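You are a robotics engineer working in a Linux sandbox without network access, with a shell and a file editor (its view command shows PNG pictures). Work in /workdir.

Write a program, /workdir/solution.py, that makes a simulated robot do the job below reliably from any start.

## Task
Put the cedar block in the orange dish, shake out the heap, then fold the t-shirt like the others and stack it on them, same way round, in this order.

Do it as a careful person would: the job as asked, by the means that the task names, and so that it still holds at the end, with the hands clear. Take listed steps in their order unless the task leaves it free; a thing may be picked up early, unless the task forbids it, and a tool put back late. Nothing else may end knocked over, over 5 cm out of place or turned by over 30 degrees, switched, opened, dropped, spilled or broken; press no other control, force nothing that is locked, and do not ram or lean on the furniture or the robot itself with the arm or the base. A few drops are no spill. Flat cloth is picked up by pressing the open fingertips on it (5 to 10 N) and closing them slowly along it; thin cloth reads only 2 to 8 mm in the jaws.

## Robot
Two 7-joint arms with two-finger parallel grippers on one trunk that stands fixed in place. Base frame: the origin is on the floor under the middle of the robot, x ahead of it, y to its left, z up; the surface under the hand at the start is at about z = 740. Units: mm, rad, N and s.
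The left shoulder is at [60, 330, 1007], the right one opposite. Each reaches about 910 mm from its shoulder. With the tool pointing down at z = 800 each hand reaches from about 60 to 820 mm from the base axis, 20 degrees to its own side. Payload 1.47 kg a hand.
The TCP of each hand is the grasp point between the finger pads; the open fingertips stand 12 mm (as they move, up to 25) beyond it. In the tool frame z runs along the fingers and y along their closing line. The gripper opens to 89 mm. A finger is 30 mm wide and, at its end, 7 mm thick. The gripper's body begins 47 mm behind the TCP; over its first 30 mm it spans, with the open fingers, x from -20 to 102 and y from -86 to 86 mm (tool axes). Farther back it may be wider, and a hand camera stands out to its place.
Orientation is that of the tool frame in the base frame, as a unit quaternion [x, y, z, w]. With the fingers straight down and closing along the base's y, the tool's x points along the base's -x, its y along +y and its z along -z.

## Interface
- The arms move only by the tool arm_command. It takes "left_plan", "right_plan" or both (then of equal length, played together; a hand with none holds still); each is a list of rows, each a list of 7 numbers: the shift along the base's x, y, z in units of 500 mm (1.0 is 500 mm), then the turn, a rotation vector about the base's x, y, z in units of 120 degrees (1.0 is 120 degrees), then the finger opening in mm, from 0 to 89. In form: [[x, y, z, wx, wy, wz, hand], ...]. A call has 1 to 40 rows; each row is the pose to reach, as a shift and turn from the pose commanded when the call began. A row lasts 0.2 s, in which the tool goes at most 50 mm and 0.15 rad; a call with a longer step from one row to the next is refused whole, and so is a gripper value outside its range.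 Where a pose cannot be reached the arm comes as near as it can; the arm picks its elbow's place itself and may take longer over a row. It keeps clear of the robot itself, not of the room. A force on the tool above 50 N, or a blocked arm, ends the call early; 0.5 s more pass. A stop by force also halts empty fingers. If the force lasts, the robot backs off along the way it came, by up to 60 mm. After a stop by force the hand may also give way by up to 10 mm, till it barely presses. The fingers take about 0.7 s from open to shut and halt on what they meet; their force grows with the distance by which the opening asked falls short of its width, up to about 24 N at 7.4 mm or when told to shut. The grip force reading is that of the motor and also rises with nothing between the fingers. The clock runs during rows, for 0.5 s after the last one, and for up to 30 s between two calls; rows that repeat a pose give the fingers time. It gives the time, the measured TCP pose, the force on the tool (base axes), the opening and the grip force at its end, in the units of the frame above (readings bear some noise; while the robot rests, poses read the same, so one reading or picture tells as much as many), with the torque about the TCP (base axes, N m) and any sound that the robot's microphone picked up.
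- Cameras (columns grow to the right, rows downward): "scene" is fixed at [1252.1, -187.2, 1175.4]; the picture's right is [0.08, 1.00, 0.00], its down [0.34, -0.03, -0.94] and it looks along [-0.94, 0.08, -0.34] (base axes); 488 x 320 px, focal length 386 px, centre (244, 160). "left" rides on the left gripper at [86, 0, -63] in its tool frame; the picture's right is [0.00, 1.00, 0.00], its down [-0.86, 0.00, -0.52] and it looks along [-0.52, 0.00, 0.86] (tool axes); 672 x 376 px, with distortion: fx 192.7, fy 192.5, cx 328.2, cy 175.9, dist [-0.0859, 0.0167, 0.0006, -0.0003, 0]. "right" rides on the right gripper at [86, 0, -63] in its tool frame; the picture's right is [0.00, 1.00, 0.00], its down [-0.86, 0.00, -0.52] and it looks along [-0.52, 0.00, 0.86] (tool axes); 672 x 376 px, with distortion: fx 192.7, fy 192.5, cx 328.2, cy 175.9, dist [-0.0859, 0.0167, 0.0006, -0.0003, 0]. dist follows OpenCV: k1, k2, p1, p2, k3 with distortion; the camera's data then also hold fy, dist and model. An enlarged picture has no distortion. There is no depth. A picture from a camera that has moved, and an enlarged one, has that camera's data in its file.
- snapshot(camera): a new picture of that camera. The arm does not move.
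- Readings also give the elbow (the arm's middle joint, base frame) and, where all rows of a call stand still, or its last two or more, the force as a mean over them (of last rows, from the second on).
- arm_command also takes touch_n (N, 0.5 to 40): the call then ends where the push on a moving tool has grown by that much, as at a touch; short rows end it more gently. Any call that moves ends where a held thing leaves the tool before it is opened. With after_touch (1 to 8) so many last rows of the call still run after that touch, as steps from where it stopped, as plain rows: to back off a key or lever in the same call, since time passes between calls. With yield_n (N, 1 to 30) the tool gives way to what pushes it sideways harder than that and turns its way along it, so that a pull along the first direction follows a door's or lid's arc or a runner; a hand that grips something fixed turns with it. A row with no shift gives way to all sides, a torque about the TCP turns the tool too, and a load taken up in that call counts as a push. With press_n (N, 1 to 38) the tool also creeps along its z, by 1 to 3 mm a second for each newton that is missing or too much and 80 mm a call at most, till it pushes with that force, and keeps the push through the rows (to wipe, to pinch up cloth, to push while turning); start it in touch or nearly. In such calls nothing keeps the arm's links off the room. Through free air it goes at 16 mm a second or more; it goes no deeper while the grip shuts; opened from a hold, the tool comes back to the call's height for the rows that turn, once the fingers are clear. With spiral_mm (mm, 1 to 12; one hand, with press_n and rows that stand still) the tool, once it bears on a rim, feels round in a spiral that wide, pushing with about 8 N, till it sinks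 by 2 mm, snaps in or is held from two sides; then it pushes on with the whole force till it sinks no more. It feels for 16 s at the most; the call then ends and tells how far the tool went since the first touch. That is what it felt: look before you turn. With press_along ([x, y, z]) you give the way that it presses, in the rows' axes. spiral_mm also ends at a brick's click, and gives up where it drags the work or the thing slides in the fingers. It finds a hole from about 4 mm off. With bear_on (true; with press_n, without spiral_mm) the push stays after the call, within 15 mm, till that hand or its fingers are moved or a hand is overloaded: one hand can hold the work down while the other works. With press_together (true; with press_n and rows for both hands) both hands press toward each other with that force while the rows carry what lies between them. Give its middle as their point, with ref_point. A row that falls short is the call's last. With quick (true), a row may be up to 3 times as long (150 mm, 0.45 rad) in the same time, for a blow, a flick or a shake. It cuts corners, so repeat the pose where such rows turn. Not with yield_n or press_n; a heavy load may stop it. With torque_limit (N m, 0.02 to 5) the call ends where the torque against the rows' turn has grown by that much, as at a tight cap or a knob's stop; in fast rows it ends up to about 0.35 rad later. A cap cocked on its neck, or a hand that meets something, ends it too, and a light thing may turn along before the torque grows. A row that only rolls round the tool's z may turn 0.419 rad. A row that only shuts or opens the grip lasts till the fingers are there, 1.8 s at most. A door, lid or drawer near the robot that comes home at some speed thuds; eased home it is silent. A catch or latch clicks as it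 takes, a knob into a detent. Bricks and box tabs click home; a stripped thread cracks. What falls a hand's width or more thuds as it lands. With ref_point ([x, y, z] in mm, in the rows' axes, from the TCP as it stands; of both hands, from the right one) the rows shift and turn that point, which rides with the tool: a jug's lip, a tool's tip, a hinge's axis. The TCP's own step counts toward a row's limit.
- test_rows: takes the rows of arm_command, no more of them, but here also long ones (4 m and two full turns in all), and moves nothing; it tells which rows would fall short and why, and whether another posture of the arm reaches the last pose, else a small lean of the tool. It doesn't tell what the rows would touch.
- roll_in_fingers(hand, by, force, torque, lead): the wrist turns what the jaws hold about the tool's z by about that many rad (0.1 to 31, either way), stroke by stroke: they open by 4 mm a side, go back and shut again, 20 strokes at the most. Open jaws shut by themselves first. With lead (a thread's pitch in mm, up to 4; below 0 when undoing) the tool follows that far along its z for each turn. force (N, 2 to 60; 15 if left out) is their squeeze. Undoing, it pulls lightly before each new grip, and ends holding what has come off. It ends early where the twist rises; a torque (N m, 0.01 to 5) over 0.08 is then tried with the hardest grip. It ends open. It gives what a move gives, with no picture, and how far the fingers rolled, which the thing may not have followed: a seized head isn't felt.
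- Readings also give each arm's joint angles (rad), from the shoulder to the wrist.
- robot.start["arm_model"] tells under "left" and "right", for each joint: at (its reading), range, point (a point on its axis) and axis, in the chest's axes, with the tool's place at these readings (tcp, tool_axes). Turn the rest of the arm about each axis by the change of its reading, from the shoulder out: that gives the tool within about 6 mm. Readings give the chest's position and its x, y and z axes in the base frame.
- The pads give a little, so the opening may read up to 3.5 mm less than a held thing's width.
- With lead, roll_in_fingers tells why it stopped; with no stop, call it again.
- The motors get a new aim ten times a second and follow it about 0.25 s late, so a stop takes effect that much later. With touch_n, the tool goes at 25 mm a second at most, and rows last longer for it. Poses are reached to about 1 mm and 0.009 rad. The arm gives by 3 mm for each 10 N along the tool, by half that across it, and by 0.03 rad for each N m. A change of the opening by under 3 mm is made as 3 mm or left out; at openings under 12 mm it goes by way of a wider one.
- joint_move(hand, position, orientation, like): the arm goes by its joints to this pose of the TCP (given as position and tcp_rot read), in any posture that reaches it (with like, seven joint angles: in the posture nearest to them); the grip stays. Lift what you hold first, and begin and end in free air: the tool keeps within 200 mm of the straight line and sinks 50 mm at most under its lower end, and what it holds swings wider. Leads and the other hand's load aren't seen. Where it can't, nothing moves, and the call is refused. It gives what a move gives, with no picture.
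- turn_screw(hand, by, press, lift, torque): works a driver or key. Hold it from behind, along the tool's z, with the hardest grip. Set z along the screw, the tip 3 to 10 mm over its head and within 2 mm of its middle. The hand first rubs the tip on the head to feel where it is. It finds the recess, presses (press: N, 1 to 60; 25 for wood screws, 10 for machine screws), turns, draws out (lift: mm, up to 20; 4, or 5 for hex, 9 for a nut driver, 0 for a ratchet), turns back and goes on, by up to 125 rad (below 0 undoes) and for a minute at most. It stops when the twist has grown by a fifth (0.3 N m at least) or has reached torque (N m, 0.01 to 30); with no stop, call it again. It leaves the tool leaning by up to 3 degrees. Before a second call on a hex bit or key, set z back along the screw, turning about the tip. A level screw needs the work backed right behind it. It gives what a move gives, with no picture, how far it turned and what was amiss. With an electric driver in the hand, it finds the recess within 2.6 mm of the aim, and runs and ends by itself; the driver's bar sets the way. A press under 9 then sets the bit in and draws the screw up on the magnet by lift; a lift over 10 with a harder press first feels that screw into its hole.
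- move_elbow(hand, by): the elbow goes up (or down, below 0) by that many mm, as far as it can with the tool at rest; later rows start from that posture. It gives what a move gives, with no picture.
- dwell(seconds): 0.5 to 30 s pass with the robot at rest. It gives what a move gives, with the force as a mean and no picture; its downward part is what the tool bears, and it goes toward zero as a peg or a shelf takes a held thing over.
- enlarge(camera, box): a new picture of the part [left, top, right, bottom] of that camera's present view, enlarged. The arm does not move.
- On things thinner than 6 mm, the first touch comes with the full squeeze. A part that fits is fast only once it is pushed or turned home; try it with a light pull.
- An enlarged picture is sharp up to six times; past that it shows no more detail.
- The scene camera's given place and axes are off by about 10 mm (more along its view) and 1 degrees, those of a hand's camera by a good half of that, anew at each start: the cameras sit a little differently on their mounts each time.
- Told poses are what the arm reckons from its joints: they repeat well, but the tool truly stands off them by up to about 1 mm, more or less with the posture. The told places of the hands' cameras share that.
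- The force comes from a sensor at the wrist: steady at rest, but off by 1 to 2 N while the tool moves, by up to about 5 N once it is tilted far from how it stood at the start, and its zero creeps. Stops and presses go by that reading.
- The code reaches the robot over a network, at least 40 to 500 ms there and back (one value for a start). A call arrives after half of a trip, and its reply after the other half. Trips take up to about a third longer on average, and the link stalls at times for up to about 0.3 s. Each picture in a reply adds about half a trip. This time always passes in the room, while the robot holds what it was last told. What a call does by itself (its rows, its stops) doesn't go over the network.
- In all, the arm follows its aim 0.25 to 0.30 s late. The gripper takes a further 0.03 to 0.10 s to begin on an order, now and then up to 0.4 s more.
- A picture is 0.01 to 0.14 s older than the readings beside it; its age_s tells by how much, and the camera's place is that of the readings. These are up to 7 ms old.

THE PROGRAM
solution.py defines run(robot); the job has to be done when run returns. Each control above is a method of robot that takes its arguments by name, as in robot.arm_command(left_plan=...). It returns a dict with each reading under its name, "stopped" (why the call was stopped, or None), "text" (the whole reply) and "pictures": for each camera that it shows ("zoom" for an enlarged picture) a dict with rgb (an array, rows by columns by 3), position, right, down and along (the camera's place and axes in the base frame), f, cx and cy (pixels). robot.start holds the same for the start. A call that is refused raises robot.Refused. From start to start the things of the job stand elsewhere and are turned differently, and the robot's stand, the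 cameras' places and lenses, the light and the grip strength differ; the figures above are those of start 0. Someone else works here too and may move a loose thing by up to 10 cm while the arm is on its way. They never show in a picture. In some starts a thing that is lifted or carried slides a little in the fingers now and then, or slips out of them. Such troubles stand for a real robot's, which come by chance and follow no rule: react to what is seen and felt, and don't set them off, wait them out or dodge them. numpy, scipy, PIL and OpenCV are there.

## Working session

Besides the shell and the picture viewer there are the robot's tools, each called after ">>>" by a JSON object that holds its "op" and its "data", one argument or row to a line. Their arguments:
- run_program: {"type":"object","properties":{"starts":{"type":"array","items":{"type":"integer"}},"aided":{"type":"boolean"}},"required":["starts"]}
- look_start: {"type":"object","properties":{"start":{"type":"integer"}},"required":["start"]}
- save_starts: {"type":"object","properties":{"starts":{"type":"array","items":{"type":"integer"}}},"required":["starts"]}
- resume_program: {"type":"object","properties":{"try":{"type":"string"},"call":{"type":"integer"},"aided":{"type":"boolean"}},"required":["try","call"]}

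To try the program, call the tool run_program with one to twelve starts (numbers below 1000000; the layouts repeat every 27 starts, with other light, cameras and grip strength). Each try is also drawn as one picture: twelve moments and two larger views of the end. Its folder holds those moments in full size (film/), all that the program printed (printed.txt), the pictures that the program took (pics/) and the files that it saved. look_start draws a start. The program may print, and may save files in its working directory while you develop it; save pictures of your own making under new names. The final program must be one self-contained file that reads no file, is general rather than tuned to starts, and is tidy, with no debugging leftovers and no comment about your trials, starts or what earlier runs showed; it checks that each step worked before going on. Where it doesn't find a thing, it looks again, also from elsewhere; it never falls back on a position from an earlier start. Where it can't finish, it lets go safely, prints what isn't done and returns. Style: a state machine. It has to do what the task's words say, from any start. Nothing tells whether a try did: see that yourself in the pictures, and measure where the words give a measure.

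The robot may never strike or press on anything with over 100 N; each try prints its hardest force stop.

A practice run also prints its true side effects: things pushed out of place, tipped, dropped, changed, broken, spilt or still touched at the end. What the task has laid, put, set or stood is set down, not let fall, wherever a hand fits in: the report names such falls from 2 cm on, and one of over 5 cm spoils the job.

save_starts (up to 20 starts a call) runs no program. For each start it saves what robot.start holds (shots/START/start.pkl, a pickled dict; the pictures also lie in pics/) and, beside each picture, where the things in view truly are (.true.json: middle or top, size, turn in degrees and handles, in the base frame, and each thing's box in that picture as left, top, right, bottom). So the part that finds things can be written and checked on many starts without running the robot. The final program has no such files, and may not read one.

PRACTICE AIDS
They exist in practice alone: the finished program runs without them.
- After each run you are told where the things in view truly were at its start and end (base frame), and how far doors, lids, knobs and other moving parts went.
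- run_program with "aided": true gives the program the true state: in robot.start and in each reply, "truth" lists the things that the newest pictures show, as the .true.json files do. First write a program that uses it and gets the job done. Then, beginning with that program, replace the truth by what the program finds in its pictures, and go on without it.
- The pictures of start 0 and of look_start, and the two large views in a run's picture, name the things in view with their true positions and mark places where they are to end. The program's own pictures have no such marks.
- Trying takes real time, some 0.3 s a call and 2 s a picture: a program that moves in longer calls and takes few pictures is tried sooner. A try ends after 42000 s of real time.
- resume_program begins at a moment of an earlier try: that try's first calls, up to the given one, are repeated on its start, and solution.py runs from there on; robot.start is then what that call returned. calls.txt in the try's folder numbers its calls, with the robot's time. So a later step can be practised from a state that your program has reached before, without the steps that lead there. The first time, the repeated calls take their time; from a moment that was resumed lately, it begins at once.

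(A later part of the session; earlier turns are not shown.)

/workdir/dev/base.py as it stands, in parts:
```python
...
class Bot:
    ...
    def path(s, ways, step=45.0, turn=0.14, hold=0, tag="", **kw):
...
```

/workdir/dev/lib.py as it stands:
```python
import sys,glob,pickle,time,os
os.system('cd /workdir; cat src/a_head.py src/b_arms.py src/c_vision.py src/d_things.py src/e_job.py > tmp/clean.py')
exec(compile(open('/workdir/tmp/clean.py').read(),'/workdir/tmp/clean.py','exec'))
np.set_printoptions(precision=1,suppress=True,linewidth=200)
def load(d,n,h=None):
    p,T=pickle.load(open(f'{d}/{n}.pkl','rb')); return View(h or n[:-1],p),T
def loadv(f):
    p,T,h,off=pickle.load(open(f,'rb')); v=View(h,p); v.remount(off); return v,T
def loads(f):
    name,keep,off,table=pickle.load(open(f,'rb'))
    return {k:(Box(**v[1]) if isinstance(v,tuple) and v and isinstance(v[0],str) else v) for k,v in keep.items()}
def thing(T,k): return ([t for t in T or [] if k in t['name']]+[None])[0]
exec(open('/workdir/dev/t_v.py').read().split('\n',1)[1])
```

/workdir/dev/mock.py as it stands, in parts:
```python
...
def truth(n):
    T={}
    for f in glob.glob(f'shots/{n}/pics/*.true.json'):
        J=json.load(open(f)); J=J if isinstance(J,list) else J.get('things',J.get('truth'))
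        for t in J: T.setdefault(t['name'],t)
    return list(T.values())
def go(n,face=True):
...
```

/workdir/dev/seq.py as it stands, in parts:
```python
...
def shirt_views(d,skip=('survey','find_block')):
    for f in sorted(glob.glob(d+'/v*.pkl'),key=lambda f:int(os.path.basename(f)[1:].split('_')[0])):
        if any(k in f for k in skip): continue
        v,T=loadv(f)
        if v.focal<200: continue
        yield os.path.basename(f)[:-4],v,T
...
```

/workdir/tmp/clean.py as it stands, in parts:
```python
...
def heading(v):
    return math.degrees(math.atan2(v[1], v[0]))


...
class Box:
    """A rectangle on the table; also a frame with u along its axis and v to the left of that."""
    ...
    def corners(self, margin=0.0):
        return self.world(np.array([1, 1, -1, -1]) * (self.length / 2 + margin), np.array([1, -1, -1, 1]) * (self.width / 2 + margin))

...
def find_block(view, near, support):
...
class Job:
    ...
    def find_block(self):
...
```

View /workdir/tmp/m.png

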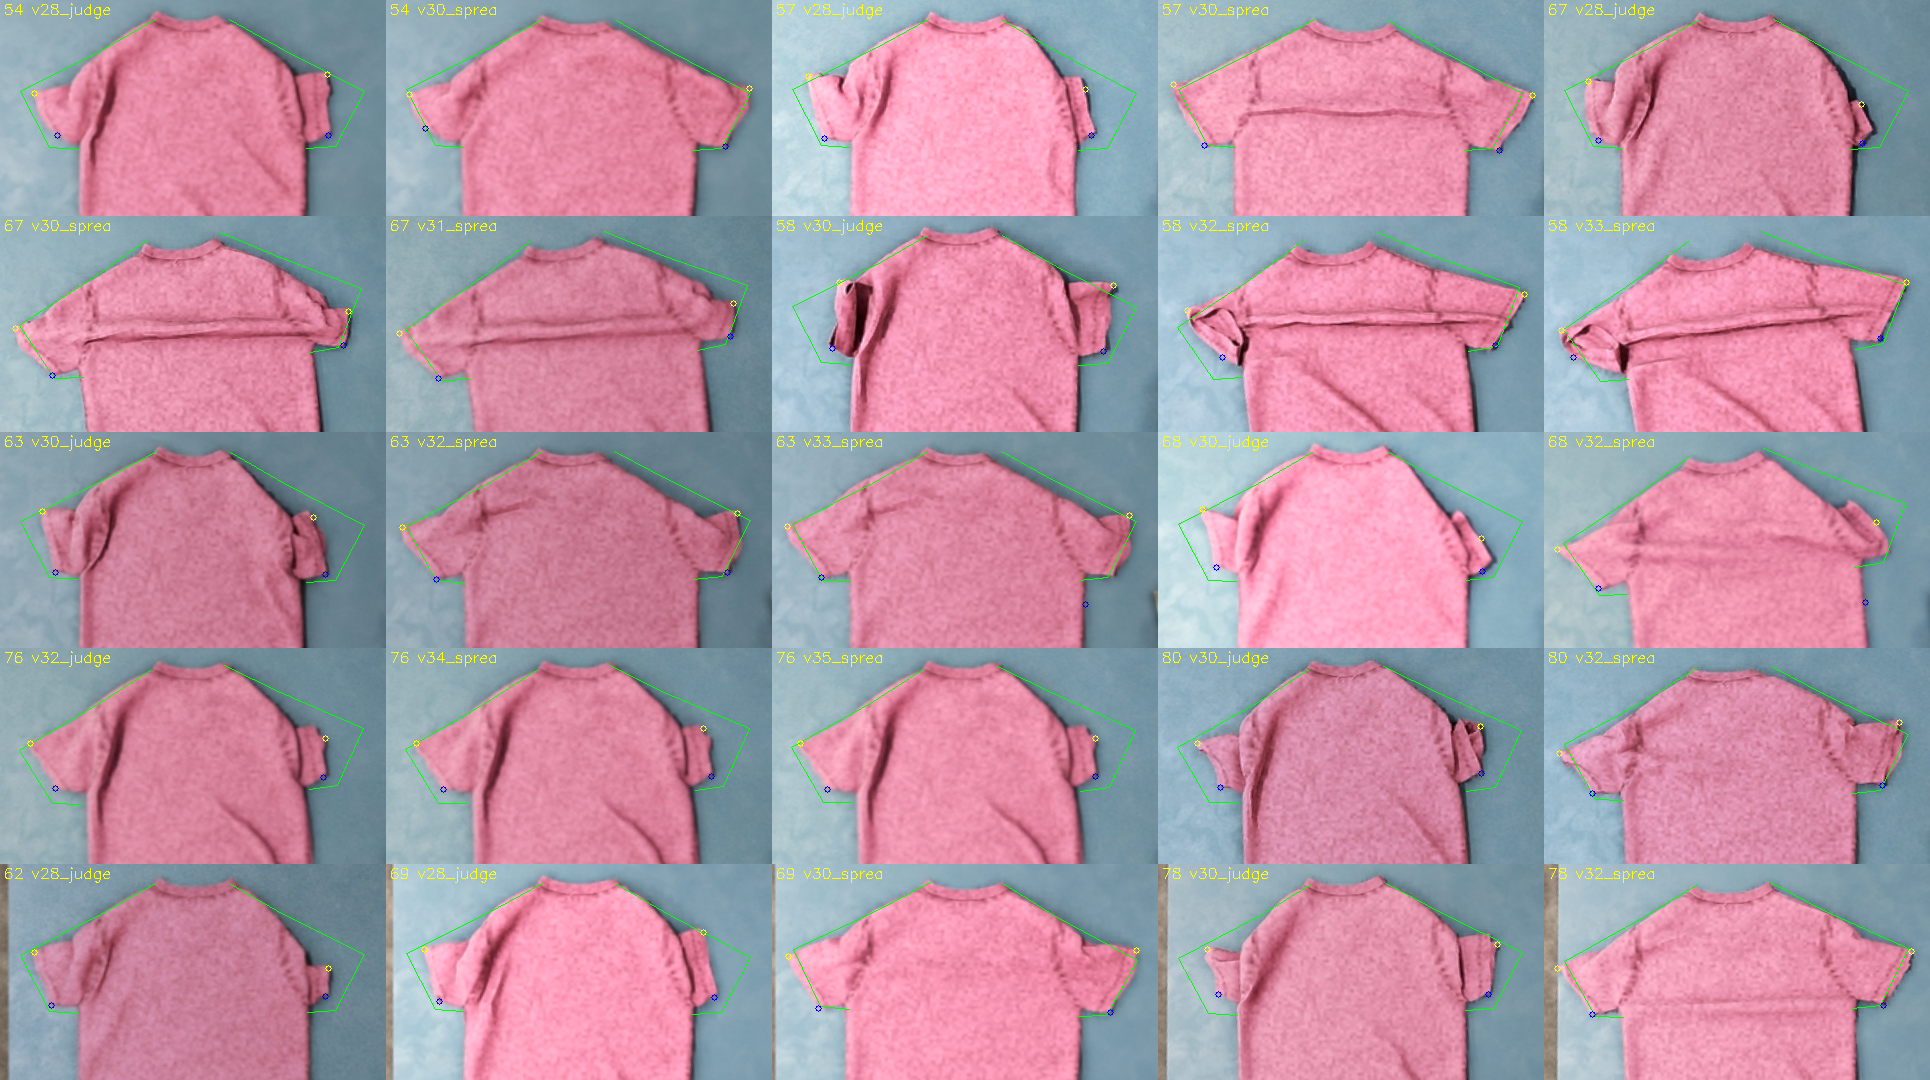

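```bash
cd /workdir; python3 - <<'EOF'
exec(open('/workdir/dev/seq.py').read().split("if __name__")[0])
for s in (54,57,63,80,69,78,62,67):
    V=[x for x in shirt_views(f'runs/019_start{s}') if any(k in x[0] for k in('spread','fold_sides'))]
    k=max(i for i,x in enumerate(V) if 'spread' in x[0]) if any('spread' in x[0] for x in V) else 0
    print(s)
    for n,v,T in V[k:]:
        t=thing(T,'pink'); print('  ',n[:9],[c[:2] for c in t['own_corners']],t['neck'][:2])
EOF
grep -A14 "== stack" runs/019_start57/log.txt | cut -c1-250; grep -A22 "== stack" runs/019_start57/log.txt | tail -9| cut -c1-250
```

```text
54
   v30_sprea [[258.0, -149.0], [263.0, 155.0], [561.0, 225.0], [577.0, -219.0]] [670.0, 9.0]
   v32_fold_ [[276.0, 15.0], [267.0, 161.0], [559.0, 223.0], [548.0, -215.0]] [669.0, 7.0]
   v33_fold_ [[279.0, 21.0], [267.0, 161.0], [561.0, 221.0], [596.0, 35.0]] [668.0, 4.0]
   v34_fold_ [[265.0, -6.0], [277.0, 24.0], [553.0, 216.0], [594.0, 36.0]] [667.0, 4.0]
   v35_fold_ [[266.0, -3.0], [280.0, 25.0], [566.0, -19.0], [584.0, 23.0]] [665.0, -3.0]
57
   v30_sprea [[240.0, -113.0], [246.0, 184.0], [572.0, 275.0], [560.0, -206.0]] [647.0, 34.0]
   v32_fold_ [[265.0, 42.0], [248.0, 208.0], [572.0, 275.0], [525.0, -197.0]] [646.0, 32.0]
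   v33_fold_ [[267.0, 47.0], [248.0, 208.0], [579.0, 274.0], [576.0, 60.0]] [644.0, 29.0]
   v34_fold_ [[260.0, 9.0], [254.0, 31.0], [534.0, 255.0], [575.0, 61.0]] [643.0, 31.0]
   v35_fold_ [[256.0, 11.0], [256.0, 28.0], [557.0, -20.0], [563.0, 37.0]] [631.0, 6.0]
63
   v33_sprea [[384.0, -131.0], [391.0, 170.0], [701.0, 257.0], [705.0, -192.0]] [798.0, 25.0]
   v35_fold_ [[396.0, 29.0], [396.0, 180.0], [697.0, 257.0], [671.0, -183.0]] [795.0, 21.0]
   v36_fold_ [[401.0, 33.0], [395.0, 181.0], [701.0, 258.0], [710.0, 63.0]] [792.0, 33.0]
   v37_fold_ [[393.0, 4.0], [403.0, 24.0], [674.0, 254.0], [709.0, 63.0]] [792.0, 36.0]
   v38_fold_ [[390.0, 7.0], [405.0, 24.0], [713.0, -3.0], [702.0, 34.0]] [784.0, 10.0]
80
   v32_sprea [[379.0, 23.0], [363.0, 333.0], [666.0, 422.0], [711.0, -27.0]] [785.0, 198.0]
   v34_fold_ [[392.0, 192.0], [367.0, 349.0], [669.0, 421.0], [669.0, -29.0]] [780.0, 193.0]
   v35_fold_ [[391.0, 197.0], [367.0, 349.0], [672.0, 420.0], [697.0, 222.0]] [781.0, 191.0]
   v36_fold_ [[383.0, 156.0], [388.0, 169.0], [637.0, 403.0], [692.0, 223.0]] [779.0, 193.0]
   v37_fold_ [[380.0, 159.0], [388.0, 167.0], [696.0, 146.0], [685.0, 196.0]] [772.0, 164.0]
69
   v30_sprea [[259.0, -240.0], [274.0, 56.0], [579.0, 129.0], [597.0, -326.0]] [677.0, -99.0]
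   v32_fold_ [[270.0, -91.0], [275.0, 59.0], [577.0, 128.0], [548.0, -319.0]] [669.0, -106.0]
   v33_fold_ [[271.0, -87.0], [275.0, 59.0], [579.0, 128.0], [602.0, -78.0]] [666.0, -109.0]
   v34_fold_ [[261.0, -129.0], [279.0, -90.0], [550.0, 121.0], [597.0, -76.0]] [664.0, -104.0]
   v35_fold_ [[261.0, -129.0], [286.0, -86.0], [592.0, -130.0], [593.0, -81.0]] [663.0, -103.0]
78
   v32_sprea [[336.0, -304.0], [314.0, 8.0], [621.0, 98.0], [638.0, -361.0]] [726.0, -125.0]
   v34_fold_ [[327.0, -161.0], [309.0, 0.0], [619.0, 97.0], [607.0, -359.0]] [721.0, -129.0]
   v35_fold_ [[336.0, -155.0], [309.0, 0.0], [620.0, 96.0], [653.0, -105.0]] [718.0, -134.0]
   v36_fold_ [[330.0, -177.0], [317.0, -144.0], [584.0, 72.0], [648.0, -103.0]] [717.0, -130.0]
   v37_fold_ [[330.0, -177.0], [318.0, -146.0], [642.0, -172.0], [639.0, -110.0]] [716.0, -127.0]
62
   v30_sprea [[342.0, -225.0], [365.0, 91.0], [630.0, 156.0], [603.0, -264.0]] [741.0, -75.0]
67
   v31_sprea [[311.0, -197.0], [272.0, 104.0], [574.0, 227.0], [585.0, -207.0]] [685.0, 13.0]
   v33_fold_ [[295.0, -43.0], [266.0, 103.0], [568.0, 228.0], [576.0, -209.0]] [684.0, 11.0]
   v34_fold_ [[297.0, -37.0], [266.0, 104.0], [568.0, 229.0], [600.0, 20.0]] [676.0, 30.0]
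   v35_fold_ [[292.0, -67.0], [302.0, -39.0], [540.0, 231.0], [598.0, 24.0]] [675.0, 31.0]
   v36_fold_ [[292.0, -66.0], [308.0, -44.0], [611.0, -19.0], [593.0, 8.0]] [674.0, 23.0]
== stack t=310.7 R4493 calls=135
  t=313.4 R4500 l[303,10,1084,180,14,0,89] w88.8 F[0,0,0] J[1.4,-0.4,-0.2] 
  view v41_stack left {'own_corners': [[301.0, 46.0, 749.0], [315.0, -27.0, 750.0], [335.0, 39.0, 759.0], [330.0, -19.0, 745.0]], 'neck': [261.0, 14.0, 742.0], 'lies_open': 0.3, 'top_z': 778.0}
  t=317.0 R4511 l[482,68,900,270,-35,0,36] w35.5 F[-1,0,0] J[0.8,0.7,-0.6] r[481,-59,900,-270,-35,0,36] w36.0 F[2,0,2] J[0.3,0.7,0.1] 
  t=318.9 R4523 l[483,70,763,270,-35,0,36] w35.5 F[0,0,1] J[0.8,0.9,-0.6] r[484,-59,763,-270,-35,0,36] w36.0 F[2,0,2] J[0.4,0.8,0.1] 
  t=320.9 R4578 l[483,69,753,270,-35,0,36] w35.2 F[-1,0,2] J[0.8,0.9,-0.6] r[482,-59,753,-270,-35,0,36] w36.0 F[2,0,2] J[0.4,0.8,0.1] stopped in row 5 (left hand): the force on the tool changed by as much as w
  t=323.7 R4681 l[456,68,749,270,-35,0,0] w8.5 F[-2,0,8] J[0.9,0.9,-0.6] r[457,-59,748,-270,-35,0,0] w4.5 F[1,0,7] J[0.4,0.8,0.1] 
  t=329.0 R4875 l[456,-287,1035,272,12,-19,0] w7.2 F[0,-3,-1] J[1.3,0.7,-0.4] r[461,-423,1037,-268,0,0,0] w3.5 F[0,4,0] J[0.2,-0.3,-0.4] 
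  t=334.5 R5050 l[283,-293,842,271,24,1,0] w7.2 F[-2,-2,-1] J[1.8,0.8,-0.6] r[291,-425,843,-268,19,3,0] w3.5 F[-1,0,-2] J[0.2,-1.6,-1.1] stopped in row 14 (left hand): the arm was blocked (arm near the other arm) left hand out of reach, approached as
  t=337.0 R5119 l[245,-293,889,272,24,1,22] w22.5 F[0,0,0] J[1.9,0.7,-0.6] r[247,-426,887,-268,19,3,22] w21.5 F[-1,0,-1] J[0.1,-1.8,-0.8] 
  t=338.6 R5124 l[243,-223,959,272,24,1,22] w22.5 F[0,0,0] J[2.0,0.4,-0.7] r[248,-497,958,-268,19,3,22] w21.5 F[-1,0,-1] J[0.2,-1.6,-0.8] 
== tidy t=338.6 R5124 calls=146
  t=342.7 R5136 l[301,540,1131,200,0,0,89] w88.8 F[0,0,0] J[1.8,-1.5,-0.3] 
  t=345.3 R5144 r[269,-357,1054,-180,14,0,89] w88.8 F[-1,0,-1] J[0.9,-1.4,-0.4] 
  view v43_tidy right {'own_corners': [[398.0, -294.0, 790.0], [427.0, -403.0, 792.0], [403.0, -338.0, 788.0], [419.0, -367.0, 797.0]], 'neck': [449.0, -360.0, 752.0], 'lies_open': 0.3, 'top_z': 831.0}
  view v43_tidy right {'own_corners': [[398.0, -294.0, 790.0], [427.0, -403.0, 792.0], [403.0, -338.0, 788.0], [419.0, -367.0, 797.0]], 'neck': [449.0, -360.0, 752.0], 'lies_open': 0.3, 'top_z': 831.0}
  t=348.9 R5156 r[278,-445,900,-290,0,0,0] w0.0 F[0,0,0] J[0.3,-1.0,-0.7] 
  t=350.3 R5161 r[278,-444,827,-290,0,0,0] w0.0 F[0,0,0] J[0.3,-0.9,-0.9] 
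  t=351.7 R5181 r[278,-446,794,-290,0,0,0] w0.0 F[-1,0,6] J[0.3,-0.8,-1.0] 
  t=353.7 R5242 r[241,-431,792,-290,0,0,0] w0.0 F[0,0,0] J[0.1,-1.0,-0.9] 
  t=355.0 R5271 r[241,-431,832,-290,0,0,0] w0.0 F[0,0,0] J[0.1,-1.1,-0.7] 
  t=357.8 R5289 r[286,-356,1054,-180,14,0,89] w88.8 F[-1,0,-1] J[0.9,-1.4,-0.4] 
  view v44_tidy right {'own_corners': [[398.0, -295.0, 791.0], [420.0, -414.0, 793.0], [401.0, -343.0, 788.0], [411.0, -373.0, 799.0]], 'neck': [453.0, -370.0, 760.0], 'lies_open': 0.31, 'top_z': 826.0}
  t=361.4 R5300 r[265,-440,900,-287,0,0,0] w0.0 F[0,0,0] J[0.3,-1.1,-0.7] 
```

```bash
cd /workdir; python3 - <<'EOF'
exec(open('/workdir/dev/mock.py').read().split("def go(")[0])
R=[]
for n in range(27):
    T=truth(n); c=lambda k:np.array(thing(T,k).get('centre') or thing(T,k).get('top'))[:2] if thing(T,k) else np.zeros(2)
    R.append((c('teal')[1],n,c('teal'),thing(T,'teal')['yaw']+90,c('dish'),thing(T,'dish')['yaw']+90,c('pink'),c('tray')))
for r in sorted(R,key=lambda r:r[0]): print(*r[1:])
for d in sorted(glob.glob('runs/019_start*')):
    name,keep,off,table=pickle.load(open(sorted(glob.glob(d+'/s*find_block.state'))[0],'rb')); b=Box(**table); c=b.corners(); p=keep['pile'][1]
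    print(d[-2:],int(d[-2:])%27,c.min(0),c.max(0),round(heading(b.axis),1),p['middle'],round(heading(p['axis']),1))
EOF
```

```text
24 [ 441. -738.] -3.0 [ 664. -684.] 7.0 [713. -45.] [0. 0.]
15 [ 399. -683.] 7.0 [ 609. -653.] -3.0 [679.   7.] [ 395. -681.]
8 [ 450. -626.] -9.0 [ 670. -592.] 8.0 [656.  68.] [ 448. -622.]
10 [ 401. -617.] -8.0 [ 623. -638.] -12.0 [678.  28.] [ 399. -613.]
0 [ 354. -491.] -8.0 [ 574. -469.] 1.0 [627. 205.] [ 351. -487.]
21 [ 436. -453.] -1.0 [ 659. -447.] -14.0 [691. 184.] [ 434. -449.]
23 [ 399. -452.] 4.0 [ 623. -439.] 0.0 [623. 222.] [ 396. -449.]
12 [ 419. -446.] 2.0 [ 623. -451.] -1.0 [671. 193.] [ 416. -443.]
13 [ 362. -433.] 7.0 [ 567. -404.] 3.0 [567. 263.] [ 359. -431.]
6 [ 399. -406.] -9.0 [ 619. -453.] -5.0 [683. 228.] [ 396. -403.]
17 [ 465. -399.] 0.0 [ 664. -379.] 0.0 [665. 258.] [ 462. -396.]
9 [ 504. -380.] 13.0 [ 723. -398.] 1.0 [809. 279.] [ 500. -377.]
16 [ 408. -376.] 3.0 [ 620. -320.] -6.0 [710. 332.] [ 405. -373.]
19 [ 407. -374.] -2.0 [ 620. -415.] 10.0 [587. 274.] [ 404. -371.]
5 [ 349. -370.] -4.0 [ 559. -321.] 1.0 [547. 308.] [ 346. -366.]
20 [ 469. -370.] 3.0 [ 665. -330.] 0.0 [637. 335.] [ 467. -367.]
18 [ 433. -361.] 1.0 [ 657. -426.] -2.0 [634. 297.] [ 430. -358.]
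3 [ 333. -358.] 1.0 [ 564. -398.] -15.0 [531. 282.] [ 330. -355.]
25 [ 346. -353.] -1.0 [ 558. -420.] 9.0 [649. 265.] [ 343. -350.]
1 [ 404. -336.] 12.0 [ 618. -353.] -1.0 [612. 294.] [ 400. -334.]
4 [ 499. -334.] -1.0 [ 710. -321.] 0.0 [784. 302.] [ 496. -331.]
7 [ 415. -331.] -3.0 [ 621. -326.] 3.0 [645. 288.] [ 413. -327.]
2 [ 467. -330.] 3.0 [ 672. -352.] 7.0 [742. 318.] [ 465. -327.]
11 [ 450. -279.] -7.0 [ 668. -304.] -1.0 [741. 353.] [ 448. -275.]
26 [ 499. -238.] 11.0 [ 722. -259.] -6.0 [757. 393.] [ 496. -236.]
14 [ 500. -234.] 10.0 [ 718. -229.] 2.0 [789. 447.] [ 497. -231.]
22 [335. -16.] 0.0 [554.   0.] 9.0 [617. 714.] [332. -13.]
54 0 [ 173.7 -982.6] [975.5 318.1] 90.0 [ 353.  -491.7] -8.4
57 3 [ 173.1 -877.4] [974.9 420.7] 89.9 [ 331.1 -358.2] 1.8
58 4 [ 323.3 -834.7] [1127.6  469.1] 89.8 [ 497.2 -337.2] -0.0
62 8 [  275.7 -1076.2] [1076.6  221.7] 90.2 [ 451.8 -625.4] -8.1
63 9 [ 325.2 -882.7] [1126.   418.8] 90.0 [ 501.8 -382.5] 13.6
65 11 [ 274.3 -779.7] [1076.3  522.5] 90.2 [ 450.5 -278.6] -6.3
67 13 [ 175.2 -883. ] [977.9 418.1] 90.1 [ 362.9 -435.8] 7.4
68 14 [ 325.3 -729.1] [1122.9  569.2] 90.0 [ 498.9 -233.7] 10.1
69 15 [  225.1 -1131.1] [1028.3  169.9] 90.1 [ 398.7 -684.7] 7.6
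76 22 [ 172.1 -482.3] [977.9 818.5] 89.7 [333.5 -16.5] 0.6
78 24 [  269.9 -1181.1] [1071.7  119.2] 89.8 [ 437.6 -739.4] -1.4
80 26 [ 326.8 -728.3] [1127.1  570.3] 90.1 [ 500.7 -238.3] 13.7
```

```bash
cd /workdir; python3 - <<'EOF'
exec(open('/workdir/dev/lib.py').read())
for d in sorted(glob.glob('runs/01[6-9]_start*')):
    last={}; out=[]
    for f in sorted(glob.glob(d+'/v*.pkl'),key=lambda f:int(os.path.basename(f)[1:].split('_')[0])):
        try: p,T,h,off=pickle.load(open(f,'rb'))
        except Exception: continue
        for t in T or []:
            k=t['name']; c=t.get('centre')
            if c is None or ('pink' in k and not any(s in f for s in('survey','block'))): continue
            c=np.array(c[:2])
            if k in last and np.linalg.norm(c-last[k])>12: out.append((os.path.basename(f)[:8],k[:10],(c-last[k]).tolist()))
            last[k]=c
    print(d[5:],out)
EOF
grep -l -i "left the tool\|slip\|leaves" runs/*/log.txt | head; grep -h -o "stopped in row [0-9]* ([a-z ]*): .\{25\}" runs/01*/log.txt | sed 's/.*): //' | sort | uniq -c
```

```text
016_start0 []
016_start11 []
016_start14 []
016_start15 []
016_start19 []
016_start20 []
016_start22 []
016_start24 []
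016_start26 []
016_start3 []
016_start8 []
016_start9 []
017_start27 [('v18_find', 'cedar bloc', [218.0, 21.0])]
017_start30 [('v18_find', 'cedar bloc', [233.0, -40.0])]
017_start31 [('v18_find', 'cedar bloc', [210.0, 13.0])]
017_start36 [('v18_find', 'cedar bloc', [219.0, -17.0])]
017_start38 [('v18_find', 'cedar bloc', [217.0, -26.0])]
017_start40 [('v18_find', 'cedar bloc', [205.0, 31.0])]
017_start41 [('v18_find', 'cedar bloc', [217.0, 3.0])]
017_start42 [('v18_find', 'cedar bloc', [-34.0, 47.0]), ('v22_find', 'cedar bloc', [243.0, -19.0])]
017_start47 [('v18_find', 'cedar bloc', [192.0, 37.0])]
017_start49 [('v18_find', 'cedar bloc', [220.0, 24.0])]
017_start51 [('v18_find', 'cedar bloc', [222.0, 52.0])]
017_start53 [('v18_find', 'cedar bloc', [220.0, -21.0])]
018_start27 [('v18_find', 'cedar bloc', [218.0, 20.0])]
018_start30 [('v18_find', 'cedar bloc', [234.0, -40.0])]
018_start31 [('v18_find', 'cedar bloc', [209.0, 12.0])]
018_start36 [('v18_find', 'cedar bloc', [220.0, -19.0])]
018_start38 [('v18_find', 'cedar bloc', [216.0, -29.0])]
018_start40 [('v18_find', 'cedar bloc', [205.0, 28.0])]
018_start41 [('v18_find', 'cedar bloc', [218.0, 3.0])]
018_start42 [('v18_find', 'cedar bloc', [209.0, 29.0])]
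018_start47 [('v18_find', 'cedar bloc', [192.0, 36.0])]
018_start49 [('v18_find', 'cedar bloc', [218.0, 19.0])]
018_start51 [('v18_find', 'cedar bloc', [223.0, 53.0])]
018_start53 [('v18_find', 'cedar bloc', [222.0, -21.0])]
019_start54 [('v18_find', 'cedar bloc', [221.0, 22.0])]
019_start57 [('v18_find', 'cedar bloc', [230.0, -40.0])]
019_start58 [('v18_find', 'cedar bloc', [210.0, 10.0]), ('v46_tidy', 'folded tea', [13.0, -2.0]), ('v46_tidy', 'folded yel', [15.0, 3.0])]
019_start62 [('v18_find', 'cedar bloc', [221.0, 34.0])]
019_start63 [('v18_find', 'cedar bloc', [219.0, -20.0])]
019_start65 [('v18_find', 'cedar bloc', [220.0, -29.0])]
019_start67 [('v18_find', 'cedar bloc', [206.0, 28.0])]
019_start68 [('v18_find', 'cedar bloc', [217.0, 5.0])]
019_start69 [('v18_find', 'cedar bloc', [212.0, 30.0])]
019_start76 [('v18_find', 'cedar bloc', [211.0, 27.0])]
019_start78 [('v18_find', 'cedar bloc', [221.0, 53.0])]
019_start80 [('v18_find', 'cedar bloc', [223.0, -22.0])]
runs/019_start58/log.txt
runs/019_start76/log.txt
      5 the arm was blocked (arm 
      7 the arm was blocked (fore
     29 the arm was blocked (hand
      4 the arm was blocked; the 
    130 the force on the tool cha
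      1 the force on the tool pas
      2 the held thing left the t
```

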